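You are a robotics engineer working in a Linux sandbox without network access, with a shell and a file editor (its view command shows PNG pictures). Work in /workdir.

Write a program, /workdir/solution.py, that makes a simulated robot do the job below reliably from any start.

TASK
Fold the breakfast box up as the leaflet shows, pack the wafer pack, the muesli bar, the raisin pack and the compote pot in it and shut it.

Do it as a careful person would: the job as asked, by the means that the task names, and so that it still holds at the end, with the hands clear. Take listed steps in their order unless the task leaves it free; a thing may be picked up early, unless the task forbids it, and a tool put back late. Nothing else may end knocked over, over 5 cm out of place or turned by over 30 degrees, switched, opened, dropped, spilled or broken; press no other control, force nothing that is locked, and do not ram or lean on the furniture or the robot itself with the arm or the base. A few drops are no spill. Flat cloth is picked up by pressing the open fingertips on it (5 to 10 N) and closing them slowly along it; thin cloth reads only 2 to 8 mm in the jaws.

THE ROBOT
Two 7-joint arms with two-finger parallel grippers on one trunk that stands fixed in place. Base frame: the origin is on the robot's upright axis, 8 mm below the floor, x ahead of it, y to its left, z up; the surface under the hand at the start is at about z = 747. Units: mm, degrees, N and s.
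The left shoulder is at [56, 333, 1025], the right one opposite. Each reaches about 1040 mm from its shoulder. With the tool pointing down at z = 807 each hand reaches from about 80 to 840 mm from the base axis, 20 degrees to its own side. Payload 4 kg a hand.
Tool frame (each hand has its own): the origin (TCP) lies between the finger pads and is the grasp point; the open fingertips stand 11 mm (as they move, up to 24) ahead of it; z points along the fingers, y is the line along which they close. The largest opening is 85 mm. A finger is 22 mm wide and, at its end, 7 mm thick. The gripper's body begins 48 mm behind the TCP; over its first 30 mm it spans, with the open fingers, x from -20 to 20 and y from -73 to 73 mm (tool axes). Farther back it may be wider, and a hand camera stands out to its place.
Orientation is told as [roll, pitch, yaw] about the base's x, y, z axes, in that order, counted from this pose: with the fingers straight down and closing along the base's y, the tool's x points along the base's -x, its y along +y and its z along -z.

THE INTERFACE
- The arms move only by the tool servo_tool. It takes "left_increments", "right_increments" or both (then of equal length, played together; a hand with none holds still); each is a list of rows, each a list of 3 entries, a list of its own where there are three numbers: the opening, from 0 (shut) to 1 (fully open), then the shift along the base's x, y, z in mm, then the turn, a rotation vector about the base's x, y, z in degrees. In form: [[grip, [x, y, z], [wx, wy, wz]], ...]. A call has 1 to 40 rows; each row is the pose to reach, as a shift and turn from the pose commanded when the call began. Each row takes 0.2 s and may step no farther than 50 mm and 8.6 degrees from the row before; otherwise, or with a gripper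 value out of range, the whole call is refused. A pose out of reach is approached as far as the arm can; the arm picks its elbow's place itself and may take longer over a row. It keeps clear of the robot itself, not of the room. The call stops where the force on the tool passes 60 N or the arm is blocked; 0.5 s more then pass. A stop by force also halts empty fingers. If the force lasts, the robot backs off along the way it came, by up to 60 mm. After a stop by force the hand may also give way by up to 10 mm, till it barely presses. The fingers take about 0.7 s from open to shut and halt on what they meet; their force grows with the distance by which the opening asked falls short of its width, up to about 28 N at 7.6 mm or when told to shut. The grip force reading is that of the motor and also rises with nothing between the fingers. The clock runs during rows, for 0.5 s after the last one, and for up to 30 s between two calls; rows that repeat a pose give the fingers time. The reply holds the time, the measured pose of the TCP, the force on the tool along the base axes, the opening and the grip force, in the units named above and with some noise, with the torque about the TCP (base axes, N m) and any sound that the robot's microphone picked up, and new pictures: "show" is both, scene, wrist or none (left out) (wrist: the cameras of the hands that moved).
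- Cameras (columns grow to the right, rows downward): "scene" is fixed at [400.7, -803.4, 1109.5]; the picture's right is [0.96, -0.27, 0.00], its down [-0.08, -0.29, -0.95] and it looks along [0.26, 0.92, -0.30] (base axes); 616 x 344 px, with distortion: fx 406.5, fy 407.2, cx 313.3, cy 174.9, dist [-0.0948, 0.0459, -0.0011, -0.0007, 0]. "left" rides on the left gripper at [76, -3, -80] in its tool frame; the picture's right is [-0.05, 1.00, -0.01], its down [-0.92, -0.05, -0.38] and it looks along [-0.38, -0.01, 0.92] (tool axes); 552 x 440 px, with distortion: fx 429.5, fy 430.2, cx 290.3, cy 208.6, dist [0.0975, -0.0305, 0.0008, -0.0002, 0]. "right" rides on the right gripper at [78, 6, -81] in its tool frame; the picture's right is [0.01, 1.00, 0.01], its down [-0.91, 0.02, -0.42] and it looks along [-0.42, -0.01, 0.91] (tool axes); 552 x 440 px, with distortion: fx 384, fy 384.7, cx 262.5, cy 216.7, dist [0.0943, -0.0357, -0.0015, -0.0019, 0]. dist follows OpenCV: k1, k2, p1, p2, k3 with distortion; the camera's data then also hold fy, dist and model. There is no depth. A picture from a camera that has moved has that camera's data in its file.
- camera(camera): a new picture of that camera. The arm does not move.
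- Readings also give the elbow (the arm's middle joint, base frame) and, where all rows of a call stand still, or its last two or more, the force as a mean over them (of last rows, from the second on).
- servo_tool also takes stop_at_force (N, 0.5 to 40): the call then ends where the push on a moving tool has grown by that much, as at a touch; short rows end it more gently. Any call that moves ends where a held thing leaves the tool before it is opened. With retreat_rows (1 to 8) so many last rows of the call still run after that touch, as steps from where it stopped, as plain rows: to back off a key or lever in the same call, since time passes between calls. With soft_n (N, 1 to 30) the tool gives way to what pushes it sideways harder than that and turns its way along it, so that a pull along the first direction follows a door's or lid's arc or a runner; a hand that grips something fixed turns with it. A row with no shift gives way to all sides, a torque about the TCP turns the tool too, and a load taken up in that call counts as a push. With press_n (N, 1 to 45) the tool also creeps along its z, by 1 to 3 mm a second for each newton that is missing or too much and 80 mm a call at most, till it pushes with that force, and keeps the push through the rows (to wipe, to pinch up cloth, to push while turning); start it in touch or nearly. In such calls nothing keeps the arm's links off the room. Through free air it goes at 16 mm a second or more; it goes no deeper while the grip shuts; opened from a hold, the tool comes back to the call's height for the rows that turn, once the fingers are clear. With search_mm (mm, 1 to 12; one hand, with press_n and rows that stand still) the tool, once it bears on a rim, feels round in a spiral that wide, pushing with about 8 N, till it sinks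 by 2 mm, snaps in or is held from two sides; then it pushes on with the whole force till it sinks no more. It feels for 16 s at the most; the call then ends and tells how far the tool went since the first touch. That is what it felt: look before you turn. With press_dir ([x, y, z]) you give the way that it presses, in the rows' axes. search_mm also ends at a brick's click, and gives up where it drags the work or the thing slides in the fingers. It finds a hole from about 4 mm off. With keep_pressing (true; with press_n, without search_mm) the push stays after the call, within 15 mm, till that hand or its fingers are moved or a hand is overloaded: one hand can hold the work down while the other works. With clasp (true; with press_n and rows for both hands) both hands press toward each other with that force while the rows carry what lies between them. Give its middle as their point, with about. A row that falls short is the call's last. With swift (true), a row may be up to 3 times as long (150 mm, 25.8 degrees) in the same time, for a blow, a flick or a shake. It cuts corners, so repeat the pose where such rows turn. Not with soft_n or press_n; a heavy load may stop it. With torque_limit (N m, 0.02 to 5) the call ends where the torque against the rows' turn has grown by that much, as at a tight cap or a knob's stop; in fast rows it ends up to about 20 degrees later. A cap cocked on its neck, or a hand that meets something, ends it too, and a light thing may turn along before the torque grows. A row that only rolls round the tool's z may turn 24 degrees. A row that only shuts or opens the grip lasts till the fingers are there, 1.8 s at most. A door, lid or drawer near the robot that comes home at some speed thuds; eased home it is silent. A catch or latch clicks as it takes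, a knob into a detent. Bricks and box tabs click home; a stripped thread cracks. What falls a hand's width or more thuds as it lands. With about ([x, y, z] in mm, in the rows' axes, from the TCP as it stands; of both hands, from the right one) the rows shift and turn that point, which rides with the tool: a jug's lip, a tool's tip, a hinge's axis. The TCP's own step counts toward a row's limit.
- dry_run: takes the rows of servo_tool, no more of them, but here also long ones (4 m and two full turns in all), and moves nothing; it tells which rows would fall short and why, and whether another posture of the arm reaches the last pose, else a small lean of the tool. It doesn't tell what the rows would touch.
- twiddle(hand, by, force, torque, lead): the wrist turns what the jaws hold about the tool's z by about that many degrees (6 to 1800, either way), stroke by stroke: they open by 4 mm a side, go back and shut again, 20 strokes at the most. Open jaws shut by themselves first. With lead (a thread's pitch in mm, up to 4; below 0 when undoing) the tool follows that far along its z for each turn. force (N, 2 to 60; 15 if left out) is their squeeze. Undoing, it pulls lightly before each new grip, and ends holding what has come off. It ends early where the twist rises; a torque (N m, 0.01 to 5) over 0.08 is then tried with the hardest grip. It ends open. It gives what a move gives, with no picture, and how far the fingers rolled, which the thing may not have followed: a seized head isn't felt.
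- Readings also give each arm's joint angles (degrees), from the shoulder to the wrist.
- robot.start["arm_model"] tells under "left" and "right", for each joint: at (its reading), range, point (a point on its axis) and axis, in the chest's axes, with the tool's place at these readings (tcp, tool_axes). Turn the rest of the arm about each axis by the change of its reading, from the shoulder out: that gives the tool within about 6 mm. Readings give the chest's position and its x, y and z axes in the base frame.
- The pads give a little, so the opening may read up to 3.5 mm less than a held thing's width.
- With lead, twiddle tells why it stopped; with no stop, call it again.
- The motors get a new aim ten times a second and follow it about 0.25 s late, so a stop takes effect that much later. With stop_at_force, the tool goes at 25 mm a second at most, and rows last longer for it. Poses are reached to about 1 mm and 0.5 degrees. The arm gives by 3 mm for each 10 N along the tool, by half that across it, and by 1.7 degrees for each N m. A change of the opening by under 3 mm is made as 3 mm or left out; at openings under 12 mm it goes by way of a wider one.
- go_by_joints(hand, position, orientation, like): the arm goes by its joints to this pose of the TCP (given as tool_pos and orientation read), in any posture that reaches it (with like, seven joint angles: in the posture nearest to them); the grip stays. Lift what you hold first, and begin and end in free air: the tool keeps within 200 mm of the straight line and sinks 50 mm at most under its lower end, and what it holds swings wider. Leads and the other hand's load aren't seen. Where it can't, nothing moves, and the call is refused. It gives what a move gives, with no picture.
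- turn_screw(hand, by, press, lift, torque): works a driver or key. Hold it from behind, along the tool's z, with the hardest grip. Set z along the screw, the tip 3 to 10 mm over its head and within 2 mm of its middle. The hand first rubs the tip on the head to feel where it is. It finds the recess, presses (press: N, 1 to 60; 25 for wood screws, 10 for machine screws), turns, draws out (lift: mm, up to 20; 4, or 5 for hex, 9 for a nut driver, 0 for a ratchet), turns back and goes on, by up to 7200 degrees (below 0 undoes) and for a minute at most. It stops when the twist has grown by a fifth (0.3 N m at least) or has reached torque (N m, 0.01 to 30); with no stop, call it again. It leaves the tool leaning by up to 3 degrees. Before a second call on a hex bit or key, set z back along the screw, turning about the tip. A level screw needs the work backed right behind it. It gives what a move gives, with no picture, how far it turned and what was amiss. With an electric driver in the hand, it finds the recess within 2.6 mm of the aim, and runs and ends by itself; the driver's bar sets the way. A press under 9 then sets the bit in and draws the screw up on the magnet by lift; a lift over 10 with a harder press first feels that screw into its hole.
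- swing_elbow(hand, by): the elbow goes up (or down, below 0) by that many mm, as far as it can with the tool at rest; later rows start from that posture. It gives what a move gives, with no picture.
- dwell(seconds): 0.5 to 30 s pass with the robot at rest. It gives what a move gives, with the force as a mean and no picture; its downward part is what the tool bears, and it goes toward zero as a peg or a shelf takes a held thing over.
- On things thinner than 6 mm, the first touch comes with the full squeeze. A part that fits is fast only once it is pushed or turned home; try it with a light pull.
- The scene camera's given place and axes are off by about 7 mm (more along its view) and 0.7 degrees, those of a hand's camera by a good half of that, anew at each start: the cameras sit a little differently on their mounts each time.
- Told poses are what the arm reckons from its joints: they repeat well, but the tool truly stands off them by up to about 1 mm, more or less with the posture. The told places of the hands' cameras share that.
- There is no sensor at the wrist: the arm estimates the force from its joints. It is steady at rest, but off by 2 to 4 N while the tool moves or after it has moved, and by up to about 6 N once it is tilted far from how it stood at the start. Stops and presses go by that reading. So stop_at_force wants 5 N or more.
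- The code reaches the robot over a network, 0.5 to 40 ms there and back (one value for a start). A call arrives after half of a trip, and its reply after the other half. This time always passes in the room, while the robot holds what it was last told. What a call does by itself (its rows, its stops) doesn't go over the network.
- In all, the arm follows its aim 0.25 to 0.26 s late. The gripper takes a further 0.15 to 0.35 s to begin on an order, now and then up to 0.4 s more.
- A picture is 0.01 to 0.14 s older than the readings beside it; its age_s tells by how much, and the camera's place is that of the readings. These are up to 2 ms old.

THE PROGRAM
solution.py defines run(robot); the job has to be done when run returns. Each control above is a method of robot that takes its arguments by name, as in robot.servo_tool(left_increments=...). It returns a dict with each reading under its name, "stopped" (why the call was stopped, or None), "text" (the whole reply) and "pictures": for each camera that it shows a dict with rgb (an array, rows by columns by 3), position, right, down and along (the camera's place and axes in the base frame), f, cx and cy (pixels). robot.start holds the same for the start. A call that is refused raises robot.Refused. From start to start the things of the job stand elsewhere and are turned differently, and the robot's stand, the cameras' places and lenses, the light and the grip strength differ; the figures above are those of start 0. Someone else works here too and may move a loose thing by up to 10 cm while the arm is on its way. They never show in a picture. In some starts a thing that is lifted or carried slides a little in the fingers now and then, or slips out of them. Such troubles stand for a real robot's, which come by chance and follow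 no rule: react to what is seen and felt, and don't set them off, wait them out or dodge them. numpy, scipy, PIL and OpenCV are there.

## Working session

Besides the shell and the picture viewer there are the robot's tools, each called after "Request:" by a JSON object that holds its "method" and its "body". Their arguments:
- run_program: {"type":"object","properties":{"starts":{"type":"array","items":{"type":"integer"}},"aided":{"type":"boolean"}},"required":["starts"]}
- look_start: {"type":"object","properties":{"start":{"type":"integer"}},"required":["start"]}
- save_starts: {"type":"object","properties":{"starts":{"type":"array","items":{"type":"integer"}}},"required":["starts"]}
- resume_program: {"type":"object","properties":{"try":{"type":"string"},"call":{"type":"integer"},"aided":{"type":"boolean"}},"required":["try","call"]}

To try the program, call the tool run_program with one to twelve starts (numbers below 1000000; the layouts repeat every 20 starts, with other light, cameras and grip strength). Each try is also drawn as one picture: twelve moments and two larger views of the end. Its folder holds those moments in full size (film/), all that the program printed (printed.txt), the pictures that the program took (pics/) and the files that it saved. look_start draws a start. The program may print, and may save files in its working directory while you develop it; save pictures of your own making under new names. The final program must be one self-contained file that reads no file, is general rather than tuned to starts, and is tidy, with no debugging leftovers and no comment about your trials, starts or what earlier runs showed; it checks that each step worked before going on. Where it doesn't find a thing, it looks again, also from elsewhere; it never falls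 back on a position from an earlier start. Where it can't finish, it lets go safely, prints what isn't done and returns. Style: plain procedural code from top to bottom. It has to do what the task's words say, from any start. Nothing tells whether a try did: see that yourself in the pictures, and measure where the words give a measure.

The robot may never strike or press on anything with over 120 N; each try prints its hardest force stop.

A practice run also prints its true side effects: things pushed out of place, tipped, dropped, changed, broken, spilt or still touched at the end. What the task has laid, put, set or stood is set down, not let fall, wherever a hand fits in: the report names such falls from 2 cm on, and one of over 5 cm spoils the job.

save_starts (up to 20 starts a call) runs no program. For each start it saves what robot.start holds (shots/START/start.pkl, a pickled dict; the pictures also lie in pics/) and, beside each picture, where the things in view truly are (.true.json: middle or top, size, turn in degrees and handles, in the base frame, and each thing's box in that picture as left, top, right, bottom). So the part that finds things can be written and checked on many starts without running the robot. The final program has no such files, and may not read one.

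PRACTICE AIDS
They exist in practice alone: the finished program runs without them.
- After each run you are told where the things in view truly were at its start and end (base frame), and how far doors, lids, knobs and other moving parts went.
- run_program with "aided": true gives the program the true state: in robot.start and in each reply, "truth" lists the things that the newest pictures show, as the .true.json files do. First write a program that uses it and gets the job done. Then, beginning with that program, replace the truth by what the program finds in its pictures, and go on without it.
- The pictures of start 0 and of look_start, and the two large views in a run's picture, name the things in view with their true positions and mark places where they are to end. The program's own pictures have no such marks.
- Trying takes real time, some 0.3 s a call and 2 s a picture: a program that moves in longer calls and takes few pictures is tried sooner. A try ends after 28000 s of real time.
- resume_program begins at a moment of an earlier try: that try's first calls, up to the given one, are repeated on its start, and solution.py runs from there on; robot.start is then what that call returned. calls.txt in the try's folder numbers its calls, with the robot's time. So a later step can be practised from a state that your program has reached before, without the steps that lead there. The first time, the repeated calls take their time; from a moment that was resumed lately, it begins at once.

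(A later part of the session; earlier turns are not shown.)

Request:
{"method": "run_program", "body": {"starts": [40,41,42,43,44,45,47,48,49,52], "aided": true}}

```text
start 40: the program ran to its end; ended at 1065 s after 595 calls; force stops 0; side effects: none; picture: runs/061_start40/film.png
truly, at the start (base frame, mm): breakfast box middle [575.0, 158.0, 749.0], turned 160.0 degrees; wafer pack middle [576.0, 552.0, 759.0], turned 95.0 degrees; breakfast box inside top [575.0, 156.0, 750.0], turned 160.0 degrees; muesli bar middle [598.0, -304.0, 756.0], turned -143.0 degrees; raisin pack middle [443.0, 451.0, 757.0], turned -25.0 degrees; compote pot middle [802.0, -235.0, 760.0], turned 172.0 degrees; breakfast box lid flap middle [464.0, -147.0, 749.0], turned to 0.0 degrees (shut 90.0, open 0.0); breakfast box lid middle [499.0, -50.0, 749.0], turned to 0.0 degrees (shut 90.0, open 0.0); breakfast box right lid wing middle [392.0, -15.0, 749.0], turned to 0.0 degrees (shut 90.0, open 0.0); breakfast box right front ear middle [498.0, 306.0, 749.0], turned to -0.0 degrees (shut 90.0, open 0.0); breakfast box right side middle [459.0, 200.0, 749.0], turned to 0.0 degrees (shut 90.0, open 0.0); breakfast box left lid wing middle [604.0, -92.0, 749.0], turned to 0.0 degrees (shut 90.0, open 0.0); breakfast box back wall middle [536.0, 51.0, 749.0], turned to -0.0 degrees (shut 90.0, open 0.0); breakfast box front wall middle [614.0, 264.0, 749.0], turned to -0.0 degrees (shut 90.0, open 0.0); breakfast box wall top middle [624.0, 292.0, 749.0], turned to -0.0 degrees (shut 90.0, open 0.0); breakfast box right back ear middle [421.0, 94.0, 749.0], turned to 0.0 degrees (shut 90.0, open 0.0)
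truly, at the end (base frame, mm): breakfast box middle [484.0, 113.0, 749.0], turned -179.0 degrees; short divider middle [614.0, -560.0, 771.0], turned 4.0 degrees; long divider middle [617.0, -599.0, 771.0], turned 4.0 degrees; short divider middle [620.0, -637.0, 771.0], turned 4.0 degrees; divider holder middle [620.0, -637.0, 755.0], turned -86.0 degrees; breakfast box wall top middle [483.0, 196.0, 802.0], turned to 86.4 degrees (shut 90.0, open 0.0); long divider middle [622.0, -676.0, 771.0], turned 4.0 degrees; breakfast box front wall middle [483.0, 199.0, 776.0], turned to 89.5 degrees (shut 90.0, open 0.0); breakfast box inner wall middle [483.0, 192.0, 776.0], turned to 92.8 degrees (shut 90.0, open 0.0); breakfast box lid flap middle [483.0, 188.0, 778.0], turned to 86.8 degrees (shut 90.0, open 0.0); short divider middle [625.0, -714.0, 771.0], turned 4.0 degrees; breakfast box left front ear middle [551.0, 197.0, 776.0], turned to 89.6 degrees (shut 90.0, open 0.0); breakfast box lid middle [484.0, 106.0, 801.0], turned to 92.9 degrees (shut 90.0, open 0.0)
truly, parts that move: breakfast box lid flap turns from 90 (shut) to 0 (open) degrees: 0 at the start, 0 to 114.2 on the way, 86.8 at the end; breakfast box lid turns from 90 (shut) to 0 (open) degrees: 0 at the start, 0 to 92.9 on the way, 92.9 at the end; breakfast box right lid wing turns from 90 (shut) to 0 (open) degrees: 0 at the start, 0 to 164 on the way, 94.8 at the end; breakfast box right front ear turns from 90 (shut) to 0 (open) degrees: -0 at the start, -43.7 to 147.2 on the way, 89.6 at the end; breakfast box right side turns from 90 (shut) to 0 (open) degrees: 0 at the start, 0 to 150.7 on the way, 89.6 at the end; breakfast box left lid wing turns from 90 (shut) to 0 (open) degrees: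 0 at the start, 0 to 170.6 on the way, 98.3 at the end; breakfast box back wall turns from 90 (shut) to 0 (open) degrees: -0 at the start, -0 to 90.5 on the way, 87.7 at the end; breakfast box front wall turns from 90 (shut) to 0 (open) degrees: -0 at the start, -0 to 90.3 on the way, 89.5 at the end

start 41: the program ran to its end; ended at 1248 s after 728 calls; force stops 0; side effects: bb compote was dropped, not set down; compote pot was let fall 24 cm into its place; picture: runs/061_start41/film.png
truly, at the start (base frame, mm): breakfast box middle [554.0, 64.0, 745.0], turned 177.0 degrees; wafer pack middle [448.0, 437.0, 755.0], turned 170.0 degrees; breakfast box inside top [554.0, 62.0, 746.0], turned 177.0 degrees; muesli bar middle [472.0, 309.0, 753.0], turned 39.0 degrees; raisin pack middle [430.0, -298.0, 753.0], turned 115.0 degrees; compote pot middle [550.0, -362.0, 755.0], turned -54.0 degrees; breakfast box inner wall middle [562.0, 236.0, 745.0], turned to -0.0 degrees (shut 90.0, open 0.0); breakfast box right front ear middle [436.0, 182.0, 745.0], turned to -0.0 degrees (shut 90.0, open 0.0); breakfast box wall top middle [560.0, 207.0, 745.0], turned to -0.0 degrees (shut 90.0, open 0.0); breakfast box front wall middle [559.0, 177.0, 745.0], turned to -0.0 degrees (shut 90.0, open 0.0); breakfast box right lid wing middle [432.0, -156.0, 745.0], turned to 0.0 degrees (shut 90.0, open 0.0); breakfast box right side middle [431.0, 69.0, 745.0], turned to 0.0 degrees (shut 90.0, open 0.0); breakfast box right back ear middle [426.0, -43.0, 745.0], turned to 0.0 degrees (shut 90.0, open 0.0); breakfast box lid middle [544.0, -157.0, 745.0], turned to 0.0 degrees (shut 90.0, open 0.0); breakfast box left front ear middle [682.0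, 171.0, 745.0], turned to -0.0 degrees (shut 90.0, open 0.0); breakfast box lid flap middle [540.0, -261.0, 745.0], turned to 0.0 degrees (shut 90.0, open 0.0)
truly, at the end (base frame, mm): breakfast box middle [465.0, 247.0, 745.0], turned -179.0 degrees; wafer pack middle [409.0, 246.0, 758.0], turned -89.0 degrees; breakfast box inside top [465.0, 245.0, 746.0], turned -179.0 degrees; muesli bar middle [527.0, 248.0, 756.0], turned 91.0 degrees; raisin pack middle [470.0, 197.0, 756.0], turned -179.0 degrees; compote pot middle [481.0, 65.0, 760.0], turned 150.0 degrees; breakfast box wall top middle [464.0, 330.0, 798.0], turned to 89.3 degrees (shut 90.0, open 0.0); short divider middle [581.0, -534.0, 769.0], turned -3.0 degrees; long divider middle [579.0, -577.0, 769.0], turned -3.0 degrees; breakfast box front wall middle [464.0, 333.0, 772.0], turned to 89.5 degrees (shut 90.0, open 0.0); breakfast box inner wall middle [464.0, 326.0, 772.0], turned to 89.9 degrees (shut 90.0, open 0.0); breakfast box left front ear middle [532.0, 331.0, 772.0], turned to 89.6 degrees (shut 90.0, open 0.0); short divider middle [577.0, -620.0, 769.0], turned -3.0 degrees; divider holder middle [577.0, -620.0, 752.0], turned -93.0 degrees; long divider middle [574.0, -664.0, 769.0], turned -3.0 degrees; breakfast box right side middle [369.0, 245.0, 772.0], turned to 89.2 degrees (shut 90.0, open 0.0)
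truly, parts that move: breakfast box inner wall turns from 90 (shut) to 0 (open) degrees: -0 at the start, -0.2 to 105.7 on the way, 89.9 at the end; breakfast box right front ear turns from 90 (shut) to 0 (open) degrees: -0 at the start, -36.8 to 147 on the way, 89.6 at the end; breakfast box wall top turns from 90 (shut) to 0 (open) degrees: -0 at the start, -0.1 to 108 on the way, 89.3 at the end; breakfast box front wall turns from 90 (shut) to 0 (open) degrees: -0 at the start, -0 to 90.6 on the way, 89.5 at the end; breakfast box right lid wing turns from 90 (shut) to 0 (open) degrees: 0 at the start, 0 to 166.7 on the way, 96.4 at the end; breakfast box right side turns from 90 (shut) to 0 (open) degrees: 0 at the start, 0 to 149 on the way, 89.2 at the end; breakfast box right back ear turns from 90 (shut) to 0 (open) degrees: 0 at the start, -36.8 to 147.9 on the way, 83.5 at the end; breakfast box lid turns from 90 (shut) to 0 (open) degrees: 0 at the start, 0 to 21.1 on the way, 3.1 at the end

start 42: the program ran to its end; ended at 1377 s after 837 calls; force stops 0; side effects: bb bar was dropped, not set down; muesli bar was let fall 8 cm into its place; picture: runs/061_start42/film.png
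truly, at the start (base frame, mm): breakfast box middle [620.0, -56.0, 733.0], turned 1.0 degrees; wafer pack middle [460.0, 357.0, 743.0], turned 81.0 degrees; breakfast box inside top [620.0, -55.0, 735.0], turned 1.0 degrees; muesli bar middle [647.0, 379.0, 742.0], turned -144.0 degrees; raisin pack middle [463.0, -277.0, 741.0], turned 13.0 degrees; compote pot middle [804.0, -280.0, 743.0], turned -136.0 degrees; breakfast box left lid wing middle [502.0, 165.0, 733.0], turned to 0.0 degrees (shut 90.0, open 0.0); breakfast box left front ear middle [500.0, -172.0, 733.0], turned to -0.0 degrees (shut 90.0, open 0.0); breakfast box lid middle [615.0, 165.0, 733.0], turned to 0.0 degrees (shut 90.0, open 0.0); breakfast box left back ear middle [495.0, 53.0, 733.0], turned to 0.0 degrees (shut 90.0, open 0.0); breakfast box inner wall middle [624.0, -229.0, 733.0], turned to -0.0 degrees (shut 90.0, open 0.0); breakfast box wall top middle [624.0, -200.0, 733.0], turned to -0.0 degrees (shut 90.0, open 0.0); breakfast box lid flap middle [613.0, 268.0, 733.0], turned to 0.0 degrees (shut 90.0, open 0.0); breakfast box front wall middle [623.0, -170.0, 733.0], turned to -0.0 degrees (shut 90.0, open 0.0); breakfast box back wall middle [618.0, 57.0, 733.0], turned to -0.0 degrees (shut 90.0, open 0.0); breakfast box left side middle [497.0, -59.0, 733.0], turned to 0.0 degrees (shut 90.0, open 0.0)
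truly, at the end (base frame, mm): short divider middle [649.0, -655.0, 755.0], turned 7.0 degrees; breakfast box wall top middle [492.0, -191.0, 787.0], turned to 89.0 degrees (shut 90.0, open 0.0); long divider middle [653.0, -694.0, 755.0], turned 7.0 degrees; breakfast box front wall middle [492.0, -195.0, 760.0], turned to 89.5 degrees (shut 90.0, open 0.0); breakfast box inner wall middle [492.0, -188.0, 761.0], turned to 90.3 degrees (shut 90.0, open 0.0); short divider middle [658.0, -733.0, 755.0], turned 7.0 degrees; divider holder middle [658.0, -733.0, 740.0], turned -83.0 degrees; long divider middle [662.0, -771.0, 755.0], turned 7.0 degrees
truly, parts that move: breakfast box left lid wing turns from 90 (shut) to 0 (open) degrees: 0 at the start, 0 to 164.5 on the way, 94.9 at the end; breakfast box left front ear turns from 90 (shut) to 0 (open) degrees: -0 at the start, -36.4 to 147.5 on the way, 89.6 at the end; breakfast box lid turns from 90 (shut) to 0 (open) degrees: 0 at the start, 0 to 91.5 on the way, 91.5 at the end; breakfast box left back ear turns from 90 (shut) to 0 (open) degrees: 0 at the start, -36.3 to 147.6 on the way, 89.5 at the end; breakfast box inner wall turns from 90 (shut) to 0 (open) degrees: -0 at the start, -0.4 to 107.1 on the way, 90.3 at the end; breakfast box wall top turns from 90 (shut) to 0 (open) degrees: -0 at the start, -0.1 to 107.7 on the way, 89 at the end; breakfast box lid flap turns from 90 (shut) to 0 (open) degrees: 0 at the start, 0 to 115.5 on the way, 88.5 at the end; breakfast box front wall turns from 90 (shut) to 0 (open) degrees: -0 at the start, -0 to 91.1 on the way, 89.5 at the end

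start 43: the program ran to its end; ended at 1285 s after 738 calls; force stops 0; side effects: none; picture: runs/061_start43/film.png
truly, at the start (base frame, mm): breakfast box middle [610.0, 12.0, 738.0], turned 175.0 degrees; wafer pack middle [527.0, 334.0, 747.0], turned 56.0 degrees; breakfast box inside top [610.0, 10.0, 739.0], turned 175.0 degrees; muesli bar middle [707.0, 378.0, 746.0], turned -127.0 degrees; raisin pack middle [609.0, -487.0, 746.0], turned 120.0 degrees; compote pot middle [736.0, -391.0, 749.0], turned 65.0 degrees; breakfast box lid flap middle [579.0, -312.0, 738.0], turned to 0.0 degrees (shut 90.0, open 0.0); breakfast box lid middle [589.0, -209.0, 738.0], turned to 0.0 degrees (shut 90.0, open 0.0); breakfast box right lid wing middle [477.0, -201.0, 738.0], turned to 0.0 degrees (shut 90.0, open 0.0); breakfast box left lid wing middle [701.0, -223.0, 738.0], turned to 0.0 degrees (shut 90.0, open 0.0); breakfast box back wall middle [599.0, -101.0, 738.0], turned to -0.0 degrees (shut 90.0, open 0.0); breakfast box right front ear middle [498.0, 135.0, 738.0], turned to -0.0 degrees (shut 90.0, open 0.0); breakfast box right back ear middle [477.0, -89.0, 738.0], turned to 0.0 degrees (shut 90.0, open 0.0); breakfast box inner wall middle [626.0, 183.0, 738.0], turned to -0.0 degrees (shut 90.0, open 0.0); breakfast box wall top middle [623.0, 154.0, 738.0], turned to -0.0 degrees (shut 90.0, open 0.0); breakfast box front wall middle [621.0, 124.0, 738.0], turned to -0.0 degrees (shut 90.0, open 0.0)
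truly, at the end (base frame, mm): breakfast box middle [516.0, 107.0, 738.0], turned -178.0 degrees; short divider middle [578.0, -655.0, 760.0], turned -3.0 degrees; long divider middle [575.0, -694.0, 760.0], turned -3.0 degrees; breakfast box wall top middle [514.0, 190.0, 791.0], turned to 85.6 degrees (shut 90.0, open 0.0); short divider middle [573.0, -733.0, 760.0], turned -3.0 degrees; divider holder middle [573.0, -733.0, 744.0], turned -93.0 degrees; breakfast box front wall middle [513.0, 194.0, 765.0], turned to 89.5 degrees (shut 90.0, open 0.0); breakfast box inner wall middle [514.0, 186.0, 765.0], turned to 93.6 degrees (shut 90.0, open 0.0); breakfast box lid flap middle [514.0, 182.0, 767.0], turned to 87.0 degrees (shut 90.0, open 0.0); long divider middle [571.0, -773.0, 760.0], turned -3.0 degrees; breakfast box left front ear middle [581.0, 192.0, 765.0], turned to 89.6 degrees (shut 90.0, open 0.0); short divider middle [568.0, -812.0, 760.0], turned -3.0 degrees
truly, parts that move: breakfast box lid flap turns from 90 (shut) to 0 (open) degrees: 0 at the start, 0 to 122.3 on the way, 87 at the end; breakfast box lid turns from 90 (shut) to 0 (open) degrees: 0 at the start, 0 to 92.8 on the way, 92.8 at the end; breakfast box right lid wing turns from 90 (shut) to 0 (open) degrees: 0 at the start, 0 to 165.4 on the way, 95.6 at the end; breakfast box left lid wing turns from 90 (shut) to 0 (open) degrees: 0 at the start, 0 to 171 on the way, 98.7 at the end; breakfast box back wall turns from 90 (shut) to 0 (open) degrees: -0 at the start, -0 to 90.5 on the way, 87.7 at the end; breakfast box right front ear turns from 90 (shut) to 0 (open) degrees: -0 at the start, -44.9 to 146.2 on the way, 89.6 at the end; breakfast box right back ear turns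 from 90 (shut) to 0 (open) degrees: 0 at the start, -44.9 to 144.6 on the way, 89.6 at the end; breakfast box inner wall turns from 90 (shut) to 0 (open) degrees: -0 at the start, -0 to 108 on the way, 93.6 at the end

start 44: the program ran to its end; ended at 1204 s after 711 calls; force stops 0; side effects: none; picture: runs/061_start44/film.png
truly, at the start (base frame, mm): breakfast box middle [564.0, 110.0, 734.0], turned -173.0 degrees; wafer pack middle [786.0, 323.0, 743.0], turned 166.0 degrees; breakfast box inside top [564.0, 109.0, 735.0], turned -173.0 degrees; muesli bar middle [497.0, 424.0, 742.0], turned 99.0 degrees; raisin pack middle [747.0, -250.0, 743.0], turned 143.0 degrees; compote pot middle [473.0, -277.0, 744.0], turned 95.0 degrees; breakfast box inner wall middle [542.0, 281.0, 734.0], turned to -0.0 degrees (shut 90.0, open 0.0); breakfast box wall top middle [546.0, 252.0, 734.0], turned to -0.0 degrees (shut 90.0, open 0.0); breakfast box front wall middle [550.0, 223.0, 734.0], turned to -0.0 degrees (shut 90.0, open 0.0); breakfast box left front ear middle [672.0, 237.0, 734.0], turned to -0.0 degrees (shut 90.0, open 0.0); breakfast box right front ear middle [428.0, 207.0, 734.0], turned to -0.0 degrees (shut 90.0, open 0.0); breakfast box right lid wing middle [480.0, -127.0, 734.0], turned to 0.0 degrees (shut 90.0, open 0.0); breakfast box lid flap middle [604.0, -212.0, 734.0], turned to 0.0 degrees (shut 90.0, open 0.0); breakfast box left side middle [686.0, 126.0, 734.0], turned to 0.0 degrees (shut 90.0, open 0.0); breakfast box lid middle [591.0, -109.0, 734.0], turned to 0.0 degrees (shut 90.0, open 0.0); breakfast box right side middle [442.0, 95.0, 734.0], turned to 0.0 degrees (shut 90.0, open 0.0)
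truly, at the end (base frame, mm): breakfast box middle [519.0, 108.0, 734.0], turned -177.0 degrees; short divider middle [646.0, -601.0, 755.0], turned 3.0 degrees; long divider middle [648.0, -638.0, 755.0], turned 3.0 degrees; breakfast box wall top middle [516.0, 192.0, 787.0], turned to 86.0 degrees (shut 90.0, open 0.0); divider holder middle [650.0, -674.0, 740.0], turned -87.0 degrees; breakfast box front wall middle [516.0, 195.0, 761.0], turned to 89.5 degrees (shut 90.0, open 0.0); breakfast box inner wall middle [516.0, 188.0, 761.0], turned to 93.2 degrees (shut 90.0, open 0.0); breakfast box lid flap middle [516.0, 184.0, 764.0], turned to 89.7 degrees (shut 90.0, open 0.0); breakfast box left front ear middle [583.0, 195.0, 761.0], turned to 89.6 degrees (shut 90.0, open 0.0)
truly, parts that move: breakfast box inner wall turns from 90 (shut) to 0 (open) degrees: -0 at the start, -0 to 108.4 on the way, 93.2 at the end; breakfast box wall top turns from 90 (shut) to 0 (open) degrees: -0 at the start, -0.1 to 104.9 on the way, 86 at the end; breakfast box front wall turns from 90 (shut) to 0 (open) degrees: -0 at the start, -0 to 91.2 on the way, 89.5 at the end; breakfast box left front ear turns from 90 (shut) to 0 (open) degrees: -0 at the start, -28.6 to 146.8 on the way, 89.6 at the end; breakfast box right front ear turns from 90 (shut) to 0 (open) degrees: -0 at the start, -30.9 to 148.9 on the way, 89.6 at the end; breakfast box right lid wing turns from 90 (shut) to 0 (open) degrees: 0 at the start, 0 to 165.3 on the way, 95.5 at the end; breakfast box lid flap turns from 90 (shut) to 0 (open) degrees: 0 at the start, 0 to 116.7 on the way, 89.7 at the end; breakfast box left side turns from 90 (shut) to 0 (open) degrees: 0 at the start, 0 to 147.1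 on the way, 89.3 at the end

start 45: the program ran to its end; ended at 1073 s after 599 calls; force stops 0; side effects: bb bar was dropped, not set down; muesli bar was let fall 5 cm into its place; picture: runs/061_start45/film.png
truly, at the start (base frame, mm): breakfast box middle [601.0, 32.0, 744.0], turned 159.0 degrees; wafer pack middle [579.0, 322.0, 753.0], turned 95.0 degrees; breakfast box inside top [600.0, 31.0, 745.0], turned 159.0 degrees; muesli bar middle [743.0, 436.0, 751.0], turned 122.0 degrees; raisin pack middle [696.0, -392.0, 752.0], turned -64.0 degrees; compote pot middle [743.0, -196.0, 755.0], turned 85.0 degrees; breakfast box right front ear middle [526.0, 181.0, 744.0], turned to -0.0 degrees (shut 90.0, open 0.0); breakfast box inner wall middle [662.0, 193.0, 744.0], turned to -0.0 degrees (shut 90.0, open 0.0); breakfast box wall top middle [652.0, 166.0, 744.0], turned to -0.0 degrees (shut 90.0, open 0.0); breakfast box front wall middle [641.0, 138.0, 744.0], turned to -0.0 degrees (shut 90.0, open 0.0); breakfast box right lid wing middle [415.0, -137.0, 744.0], turned to 0.0 degrees (shut 90.0, open 0.0); breakfast box right back ear middle [446.0, -29.0, 744.0], turned to 0.0 degrees (shut 90.0, open 0.0); breakfast box lid middle [522.0, -174.0, 744.0], turned to 0.0 degrees (shut 90.0, open 0.0); breakfast box back wall middle [560.0, -73.0, 744.0], turned to -0.0 degrees (shut 90.0, open 0.0); breakfast box right side middle [486.0, 76.0, 744.0], turned to 0.0 degrees (shut 90.0, open 0.0); breakfast box lid flap middle [485.0, -271.0, 744.0], turned to 0.0 degrees (shut 90.0, open 0.0)
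truly, at the end (base frame, mm): breakfast box middle [532.0, 107.0, 744.0], turned -180.0 degrees; short divider middle [663.0, -664.0, 765.0], turned 4.0 degrees; breakfast box wall top middle [531.0, 191.0, 797.0], turned to 88.5 degrees (shut 90.0, open 0.0); breakfast box lid flap middle [531.0, 182.0, 785.0], turned to 90.0 degrees (shut 90.0, open 0.0); breakfast box front wall middle [531.0, 194.0, 771.0], turned to 89.5 degrees (shut 90.0, open 0.0); long divider middle [665.0, -702.0, 765.0], turned 4.0 degrees; breakfast box inner wall middle [531.0, 187.0, 771.0], turned to 90.7 degrees (shut 90.0, open 0.0); breakfast box left front ear middle [599.0, 191.0, 771.0], turned to 89.6 degrees (shut 90.0, open 0.0); short divider middle [668.0, -741.0, 765.0], turned 4.0 degrees; divider holder middle [668.0, -741.0, 750.0], turned -86.0 degrees
truly, parts that move: breakfast box right front ear turns from 90 (shut) to 0 (open) degrees: -0 at the start, -36.3 to 143.9 on the way, 89.6 at the end; breakfast box inner wall turns from 90 (shut) to 0 (open) degrees: -0 at the start, -0 to 107.5 on the way, 90.7 at the end; breakfast box wall top turns from 90 (shut) to 0 (open) degrees: -0 at the start, -0.1 to 104.9 on the way, 88.5 at the end; breakfast box front wall turns from 90 (shut) to 0 (open) degrees: -0 at the start, -0 to 90.6 on the way, 89.5 at the end; breakfast box right lid wing turns from 90 (shut) to 0 (open) degrees: 0 at the start, 0 to 165.2 on the way, 95.5 at the end; breakfast box right back ear turns from 90 (shut) to 0 (open) degrees: 0 at the start, -36.3 to 147.2 on the way, 89.4 at the end; breakfast box lid turns from 90 (shut) to 0 (open) degrees: 0 at the start, 0 to 89.3 on the way, 89 at the end; breakfast box back wall turns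 from 90 (shut) to 0 (open) degrees: -0 at the start, -0.1 to 90.5 on the way, 87.4 at the end

start 47: the program ran to its end; ended at 1256 s after 720 calls; force stops 0; side effects: bb bar was dropped, not set down; muesli bar was let fall 5 cm into its place; picture: runs/061_start47/film.png
truly, at the start (base frame, mm): breakfast box middle [570.0, 115.0, 740.0], turned 145.0 degrees; wafer pack middle [710.0, 443.0, 749.0], turned 47.0 degrees; breakfast box inside top [569.0, 114.0, 741.0], turned 145.0 degrees; muesli bar middle [528.0, 461.0, 747.0], turned 162.0 degrees; raisin pack middle [525.0, -370.0, 748.0], turned -114.0 degrees; compote pot middle [546.0, -288.0, 751.0], turned 125.0 degrees; breakfast box left lid wing middle [533.0, -133.0, 740.0], turned to 0.0 degrees (shut 90.0, open 0.0); breakfast box lid middle [442.0, -66.0, 740.0], turned to -0.0 degrees (shut 90.0, open 0.0); breakfast box left back ear middle [606.0, -47.0, 740.0], turned to 0.0 degrees (shut 90.0, open 0.0); breakfast box back wall middle [505.0, 23.0, 740.0], turned to -0.0 degrees (shut 90.0, open 0.0); breakfast box lid flap middle [383.0, -150.0, 740.0], turned to 0.0 degrees (shut 90.0, open 0.0); breakfast box left side middle [670.0, 45.0, 740.0], turned to 0.0 degrees (shut 90.0, open 0.0); breakfast box right lid wing middle [348.0, -4.0, 740.0], turned to 0.0 degrees (shut 90.0, open 0.0); breakfast box right front ear middle [534.0, 278.0, 740.0], turned to -0.0 degrees (shut 90.0, open 0.0); breakfast box right back ear middle [404.0, 94.0, 740.0], turned to 0.0 degrees (shut 90.0, open 0.0); breakfast box right side middle [469.0, 186.0, 740.0], turned to 0.0 degrees (shut 90.0, open 0.0)
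truly, at the end (base frame, mm): breakfast box middle [503.0, 106.0, 740.0], turned -178.0 degrees; short divider middle [576.0, -649.0, 761.0], turned -3.0 degrees; long divider middle [574.0, -687.0, 761.0], turned -3.0 degrees; short divider middle [573.0, -725.0, 761.0], turned -3.0 degrees; breakfast box wall top middle [500.0, 189.0, 793.0], turned to 87.3 degrees (shut 90.0, open 0.0); divider holder middle [573.0, -725.0, 746.0], turned -93.0 degrees; breakfast box front wall middle [500.0, 193.0, 766.0], turned to 89.5 degrees (shut 90.0, open 0.0); breakfast box inner wall middle [500.0, 186.0, 767.0], turned to 91.9 degrees (shut 90.0, open 0.0); breakfast box lid flap middle [501.0, 181.0, 770.0], turned to 87.4 degrees (shut 90.0, open 0.0); breakfast box left front ear middle [568.0, 192.0, 767.0], turned to 89.6 degrees (shut 90.0, open 0.0)
truly, parts that move: breakfast box left lid wing turns from 90 (shut) to 0 (open) degrees: 0 at the start, 0 to 169.2 on the way, 97.3 at the end; breakfast box lid turns from 90 (shut) to 0 (open) degrees: -0 at the start, -0 to 92.4 on the way, 92.4 at the end; breakfast box left back ear turns from 90 (shut) to 0 (open) degrees: 0 at the start, -28.9 to 146.8 on the way, 89.5 at the end; breakfast box back wall turns from 90 (shut) to 0 (open) degrees: -0 at the start, -0 to 90.5 on the way, 87.9 at the end; breakfast box lid flap turns from 90 (shut) to 0 (open) degrees: 0 at the start, 0 to 111.4 on the way, 87.4 at the end; breakfast box left side turns from 90 (shut) to 0 (open) degrees: 0 at the start, 0 to 147.2 on the way, 89.3 at the end; breakfast box right lid wing turns from 90 (shut) to 0 (open) degrees: 0 at the start, 0 to 164.7 on the way, 95.3 at the end; breakfast box right front ear turns from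 90 (shut) to 0 (open) degrees: -0 at the start, -32 to 144.7 on the way, 89.6 at the end

start 48: the program ran to its end; ended at 1305 s after 758 calls; force stops 0; side effects: bb raisins was dropped, not set down; wafer pack was let fall 3 cm into its place; raisin pack was let fall 6 cm into its place; picture: runs/061_start48/film.png
truly, at the start (base frame, mm): breakfast box middle [460.0, 101.0, 739.0], turned 166.0 degrees; wafer pack middle [468.0, 392.0, 749.0], turned 146.0 degrees; breakfast box inside top [460.0, 99.0, 740.0], turned 166.0 degrees; muesli bar middle [542.0, -393.0, 747.0], turned 86.0 degrees; raisin pack middle [617.0, 295.0, 748.0], turned -25.0 degrees; compote pot middle [368.0, -450.0, 749.0], turned 131.0 degrees; breakfast box wall top middle [494.0, 240.0, 739.0], turned to -0.0 degrees (shut 90.0, open 0.0); breakfast box lid flap middle [383.0, -215.0, 739.0], turned to 0.0 degrees (shut 90.0, open 0.0); breakfast box inner wall middle [501.0, 268.0, 739.0], turned to -0.0 degrees (shut 90.0, open 0.0); breakfast box front wall middle [487.0, 211.0, 739.0], turned to -0.0 degrees (shut 90.0, open 0.0); breakfast box left lid wing middle [517.0, -144.0, 739.0], turned to 0.0 degrees (shut 90.0, open 0.0); breakfast box lid middle [408.0, -114.0, 739.0], turned to 0.0 degrees (shut 90.0, open 0.0); breakfast box right front ear middle [367.0, 239.0, 739.0], turned to -0.0 degrees (shut 90.0, open 0.0); breakfast box left front ear middle [606.0, 181.0, 739.0], turned to -0.0 degrees (shut 90.0, open 0.0); breakfast box right side middle [341.0, 130.0, 739.0], turned to 0.0 degrees (shut 90.0, open 0.0); breakfast box left side middle [580.0, 72.0, 739.0], turned to 0.0 degrees (shut 90.0, open 0.0)
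truly, at the end (base frame, mm): breakfast box middle [455.0, 109.0, 739.0], turned 180.0 degrees; short divider middle [457.0, -635.0, 761.0], turned -2.0 degrees; long divider middle [440.0, -674.0, 761.0], turned -2.0 degrees; short divider middle [453.0, -713.0, 761.0], turned -2.0 degrees; divider holder middle [453.0, -713.0, 745.0], turned -92.0 degrees; breakfast box wall top middle [456.0, 192.0, 792.0], turned to 84.8 degrees (shut 90.0, open 0.0); long divider middle [437.0, -753.0, 761.0], turned -2.0 degrees; breakfast box front wall middle [456.0, 196.0, 765.0], turned to 89.5 degrees (shut 90.0, open 0.0); breakfast box inner wall middle [456.0, 189.0, 766.0], turned to 94.4 degrees (shut 90.0, open 0.0); breakfast box lid flap middle [456.0, 184.0, 768.0], turned to 87.5 degrees (shut 90.0, open 0.0); breakfast box left front ear middle [523.0, 192.0, 766.0], turned to 89.6 degrees (shut 90.0, open 0.0); short divider middle [435.0, -789.0, 761.0], turned -2.0 degrees
truly, parts that move: breakfast box wall top turns from 90 (shut) to 0 (open) degrees: -0 at the start, -0.1 to 105.3 on the way, 84.8 at the end; breakfast box lid flap turns from 90 (shut) to 0 (open) degrees: 0 at the start, 0 to 117.5 on the way, 87.5 at the end; breakfast box inner wall turns from 90 (shut) to 0 (open) degrees: -0 at the start, -1 to 103.5 on the way, 94.4 at the end; breakfast box front wall turns from 90 (shut) to 0 (open) degrees: -0 at the start, -0 to 90.7 on the way, 89.5 at the end; breakfast box left lid wing turns from 90 (shut) to 0 (open) degrees: 0 at the start, 0 to 169.1 on the way, 97.4 at the end; breakfast box lid turns from 90 (shut) to 0 (open) degrees: 0 at the start, 0 to 92.3 on the way, 92.3 at the end; breakfast box right front ear turns from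 90 (shut) to 0 (open) degrees: -0 at the start, -40.7 to 145.4 on the way, 89.6 at the end; breakfast box left front ear turns from 90 (shut) to 0 (open) degrees: -0 at the start, -27.9 to 148.2 on the way, 89.6 at the end

start 49: the program ran to its end; ended at 1577 s after 899 calls; force stops 0; side effects: none; picture: runs/061_start49/film.png
truly, at the start (base frame, mm): breakfast box middle [581.0, -32.0, 734.0], turned 171.0 degrees; wafer pack middle [525.0, -425.0, 744.0], turned 8.0 degrees; breakfast box inside top [580.0, -33.0, 735.0], turned 171.0 degrees; muesli bar middle [376.0, 203.0, 741.0], turned 89.0 degrees; raisin pack middle [657.0, 442.0, 743.0], turned 28.0 degrees; compote pot middle [362.0, -101.0, 743.0], turned 54.0 degrees; breakfast box right lid wing middle [436.0, -237.0, 734.0], turned to 0.0 degrees (shut 90.0, open 0.0); breakfast box lid middle [547.0, -250.0, 734.0], turned to 0.0 degrees (shut 90.0, open 0.0); breakfast box back wall middle [564.0, -144.0, 734.0], turned to -0.0 degrees (shut 90.0, open 0.0); breakfast box right back ear middle [442.0, -124.0, 734.0], turned to 0.0 degrees (shut 90.0, open 0.0); breakfast box lid flap middle [532.0, -353.0, 734.0], turned to 0.0 degrees (shut 90.0, open 0.0); breakfast box left lid wing middle [658.0, -271.0, 734.0], turned to 0.0 degrees (shut 90.0, open 0.0); breakfast box left back ear middle [685.0, -161.0, 734.0], turned to 0.0 degrees (shut 90.0, open 0.0); breakfast box right front ear middle [476.0, 98.0, 734.0], turned to -0.0 degrees (shut 90.0, open 0.0); breakfast box right side middle [459.0, -13.0, 734.0], turned to 0.0 degrees (shut 90.0, open 0.0); breakfast box inner wall middle [607.0, 139.0, 734.0], turned to -0.0 degrees (shut 90.0, open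 0.0)
truly, at the end (base frame, mm): breakfast box middle [471.0, 104.0, 734.0], turned -179.0 degrees; wafer pack middle [415.0, 102.0, 747.0], turned 91.0 degrees; breakfast box inside top [471.0, 102.0, 735.0], turned -179.0 degrees; muesli bar middle [533.0, 103.0, 744.0], turned 91.0 degrees; raisin pack middle [478.0, 54.0, 746.0], turned 2.0 degrees; compote pot middle [476.0, 120.0, 746.0], turned 2.0 degrees; short divider middle [603.0, -609.0, 757.0], turned -24.0 degrees; long divider middle [587.0, -646.0, 757.0], turned -24.0 degrees; short divider middle [570.0, -683.0, 757.0], turned -24.0 degrees; divider holder middle [570.0, -683.0, 741.0], turned -114.0 degrees; long divider middle [553.0, -721.0, 757.0], turned -24.0 degrees; breakfast box wall top middle [470.0, 187.0, 787.0], turned to 90.9 degrees (shut 90.0, open 0.0); breakfast box lid flap middle [477.0, -202.0, 766.0], turned to 78.9 degrees (shut 90.0, open 0.0); breakfast box front wall middle [470.0, 190.0, 761.0], turned to 89.5 degrees (shut 90.0, open 0.0); breakfast box inner wall middle [470.0, 183.0, 761.0], turned to 88.4 degrees (shut 90.0, open 0.0)
truly, parts that move: breakfast box right lid wing turns from 90 (shut) to 0 (open) degrees: 0 at the start, 0 to 165.1 on the way, 91.9 at the end; breakfast box lid turns from 90 (shut) to 0 (open) degrees: 0 at the start, 0 to 21.5 on the way, 2.6 at the end; breakfast box back wall turns from 90 (shut) to 0 (open) degrees: -0 at the start, -0 to 90.5 on the way, 0.7 at the end; breakfast box right back ear turns from 90 (shut) to 0 (open) degrees: 0 at the start, -43.9 to 147.2 on the way, 82.9 at the end; breakfast box lid flap turns from 90 (shut) to 0 (open) degrees: 0 at the start, 0 to 141.1 on the way, 78.9 at the end;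 breakfast box left lid wing turns from 90 (shut) to 0 (open) degrees: 0 at the start, 0 to 169.5 on the way, 98 at the end; breakfast box left back ear turns from 90 (shut) to 0 (open) degrees: 0 at the start, -31.6 to 146.7 on the way, 83.1 at the end; breakfast box right front ear turns from 90 (shut) to 0 (open) degrees: -0 at the start, -43.9 to 147.8 on the way, 89.6 at the end

start 52: the program ran to its end; ended at 1059 s after 618 calls; force stops 0; side effects: bb compote was dropped, not set down; bb raisins was dropped, not set down; raisin pack was let fall 10 cm into its place; compote pot was let fall 22 cm into its place; picture: runs/061_start52/film.png
truly, at the start (base frame, mm): breakfast box middle [499.0, 10.0, 745.0], turned 148.0 degrees; wafer pack middle [441.0, 233.0, 755.0], turned 24.0 degrees; breakfast box inside top [498.0, 9.0, 746.0], turned 148.0 degrees; muesli bar middle [475.0, -463.0, 752.0], turned -77.0 degrees; raisin pack middle [720.0, 238.0, 754.0], turned 65.0 degrees; compote pot middle [324.0, -443.0, 754.0], turned 43.0 degrees; breakfast box lid middle [381.0, -177.0, 745.0], turned to 0.0 degrees (shut 90.0, open 0.0); breakfast box left lid wing middle [474.0, -240.0, 745.0], turned to 0.0 degrees (shut 90.0, open 0.0); breakfast box right side middle [395.0, 76.0, 745.0], turned to 0.0 degrees (shut 90.0, open 0.0); breakfast box back wall middle [439.0, -85.0, 745.0], turned to -0.0 degrees (shut 90.0, open 0.0); breakfast box right front ear middle [455.0, 171.0, 745.0], turned to -0.0 degrees (shut 90.0, open 0.0); breakfast box lid flap middle [326.0, -264.0, 745.0], turned to 0.0 degrees (shut 90.0, open 0.0); breakfast box left back ear middle [543.0, -151.0, 745.0], turned to 0.0 degrees (shut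 90.0, open 0.0); breakfast box front wall middle [560.0, 106.0, 745.0], turned to -0.0 degrees (shut 90.0, open 0.0); breakfast box wall top middle [576.0, 131.0, 745.0], turned to -0.0 degrees (shut 90.0, open 0.0); breakfast box right lid wing middle [284.0, -120.0, 745.0], turned to 0.0 degrees (shut 90.0, open 0.0)
truly, at the end (base frame, mm): breakfast box middle [431.0, 101.0, 745.0], turned -179.0 degrees; wafer pack middle [379.0, 99.0, 758.0], turned 91.0 degrees; breakfast box inside top [431.0, 99.0, 746.0], turned -179.0 degrees; muesli bar middle [494.0, 100.0, 755.0], turned 91.0 degrees; raisin pack middle [448.0, 52.0, 765.0], turned 1.0 degrees; compote pot middle [455.0, -39.0, 754.0], turned 57.0 degrees; breakfast box lid flap middle [436.0, -138.0, 918.0], turned to 45.2 degrees (shut 90.0, open 0.0); breakfast box wall top middle [429.0, 185.0, 798.0], turned to 90.0 degrees (shut 90.0, open 0.0); breakfast box front wall middle [429.0, 188.0, 771.0], turned to 89.5 degrees (shut 90.0, open 0.0); breakfast box inner wall middle [429.0, 181.0, 772.0], turned to 89.2 degrees (shut 90.0, open 0.0); short divider middle [393.0, -806.0, 765.0], turned -6.0 degrees; breakfast box leaflet middle [785.0, -264.0, 876.0], turned -88.0 degrees
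truly, parts that move: breakfast box lid turns from 90 (shut) to 0 (open) degrees: 0 at the start, -0.1 to 21 on the way, 7.1 at the end; breakfast box left lid wing turns from 90 (shut) to 0 (open) degrees: 0 at the start, 0 to 167.6 on the way, 97 at the end; breakfast box right side turns from 90 (shut) to 0 (open) degrees: 0 at the start, 0 to 151.7 on the way, 89.2 at the end; breakfast box back wall turns from 90 (shut) to 0 (open) degrees: -0 at the start, -0 to 90.5 on the way, 39.3 at the end; breakfast box right front ear turns from 90 (shut) to 0 (open) degrees: -0 at the start, -47.5 to 145.7 on the way, 89.6 at the end; breakfast box lid flap turns from 90 (shut) to 0 (open) degrees: 0 at the start, 0 to 101.6 on the way, 45.2 at the end; breakfast box left back ear turns from 90 (shut) to 0 (open) degrees: 0 at the start, -27.9 to 146.9 on the way, 85.3 at the end; breakfast box front wall turns from 90 (shut) to 0 (open) degrees: -0 at the start, -0 to 91 on the way, 89.5 at the end
```

```bash
cd /workdir && ls && wc -l dev/*.py && ./R 061 | head -120
```

```text
B
F
G
L
M
R
dev
pics
runs
shots
solution.py
start0
tmp
   215 dev/core.py
    39 dev/e1.py
    57 dev/e2.py
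    31 dev/e3.py
    39 dev/e4.py
    37 dev/e5.py
    15 dev/ed.py
    26 dev/fitk.py
    28 dev/harness.py
   411 dev/j1.py
   478 dev/j2.py
    31 dev/lab.py
    41 dev/lab2.py
    22 dev/off.py
    32 dev/s1.py
   407 dev/see.py
    14 dev/sh.py
   102 dev/shim.py
    17 dev/t_meas.py
    15 dev/x1.py
    74 dev/xp.py
  2131 total
061_start40 shut_lid c595 t=1065 w(-56,1) m(62,-0) r(6,-48) c(6,17) picks8 finds2 minq0.72 A 84,81,81,83,86,82,24,49,99,92,39 shutq
    !! pass_over:8<set_down:4 heard: thud
    !! set_down:7<pack:10 stopped in row 7 (right hand): the force 
061_start41 raise_lid c439 t=789 w(-56,-0) m(62,0) r(5,-48) c(14,-180) picks9 finds4 minq0.74 A 86,85,82,85,86,82,24,51,98,98,40 shutq
    XX pack_food RuntimeError('the fingers found no room round the compote pot')
061_start42 shut_lid c837 t=1377 w(-54,-1) m(60,0) r(6,-50) c(7,16) picks10 finds1 minq0.87 A 86,81,82,82,86,81,22,50,98,97,38 shutq
    !! pass_over:8<set_down:4 heard: thud
    !! pass_over:8<set_down:4 heard: thud
    !! pass_over:8<set_down:4 right hand out of reach, (row 1: joint 7 at its end ; short by 1.0 mm and 5.0 degrees)
    !! set_down:7<pack:10 right hand out of reach, (row 1: joint 7 at its end ; short by 4.0 mm and 2.0 degrees)
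    !! stand_back:3<pack:12 right hand out of reach, (row 1: joint 6, 7 at its end ; short by 18.0 mm and 4.0 degrees)
061_start43 shut_lid c738 t=1285 w(-54,-2) m(62,-2) r(8,-50) c(8,15) picks10 finds3 minq0.68 A 85,82,82,80,87,82,26,50,98,98,41 shutq
    !! pass_over:8<set_down:4 heard: thud
061_start44 shut_lid c711 t=1204 w(-51,1) m(59,3) r(7,-50) c(6,23) picks10 finds2 minq0.76 A 85,80,80,84,86,82,23,50,96,98,41 shutq
    !! set_down:7<park:12 stopped in row 7 (right hand): the force 
    !! pass_over:8<set_down:4 heard: thud
061_start45 shut_lid c599 t=1073 w(-56,1) m(62,24) r(8,-49) c(7,17) picks8 finds1 minq0.88 A 85,86,82,83,84,83,22,51,95,96,41 shutq
    !! pass_over:8<set_down:4 heard: thud
    !! set_down:7<pack:10 stopped in row 7 (right hand): the force 
061_start47 shut_lid c720 t=1256 w(-52,1) m(60,4) r(8,-47) c(9,21) picks9 finds2 minq0.69 A 84,82,81,83,86,82,25,50,95,98,40 shutq
    !! pass_over:8<set_down:4 heard: thud
061_start48 shut_lid c758 t=1305 w(-57,7) m(62,-0) r(6,-45) c(4,20) picks9 finds1 minq0.80 A 84,87,83,85,84,83,23,50,97,97,40 shutq
061_start49 pack_food c809 t=1330 w(-55,1) m(62,-0) r(6,-48) c(6,20) picks12 finds4 minq0.51 A 84,86,84,85,86,83,23,51,99,96,40 shutq
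    !! set_down:7<park:12 stopped in row 7 (right hand): the force 
    !! pick_up:18<park:3 stopped in row 2 (right hand): the force 
    !! pass_over:8<set_down:4 right hand out of reach, (row 1: joint 4 at its end ; short by 23.0 mm and 7.0 degrees)
    !! set_down:7<park:12 right hand out of reach, (row 1: joint 4 at its end ; short by 4.0 mm and 1.0 degrees)
    !! set_down:7<park:12 stopped in row 7 (right hand): the force 
    XX shut_lid RuntimeError("the lid wouldn't stay shut")
061_start52 raise_lid c314 t=602 w(-52,-2) m(64,-2) r(14,-54) c(-80,-220) picks6 finds1 minq0.86 A 86,87,84,86,85,83,23,50,97,99,40 shutq
    !! slide_blank:17 right hand out of reach, (row 1: joint 4 at its end ; short by 30.0 mm and 1.0 degrees)
    !! slide_blank:19 right hand out of reach, (row 1: joint 4 at its end ; short by 3.0 mm and 1.0 degrees)
    !! pass_over:8<set_down:4 heard: thud
    !! pass_over:8<set_down:4 heard: thud
    XX pack_food RuntimeError("the compote pot wasn't found")
```

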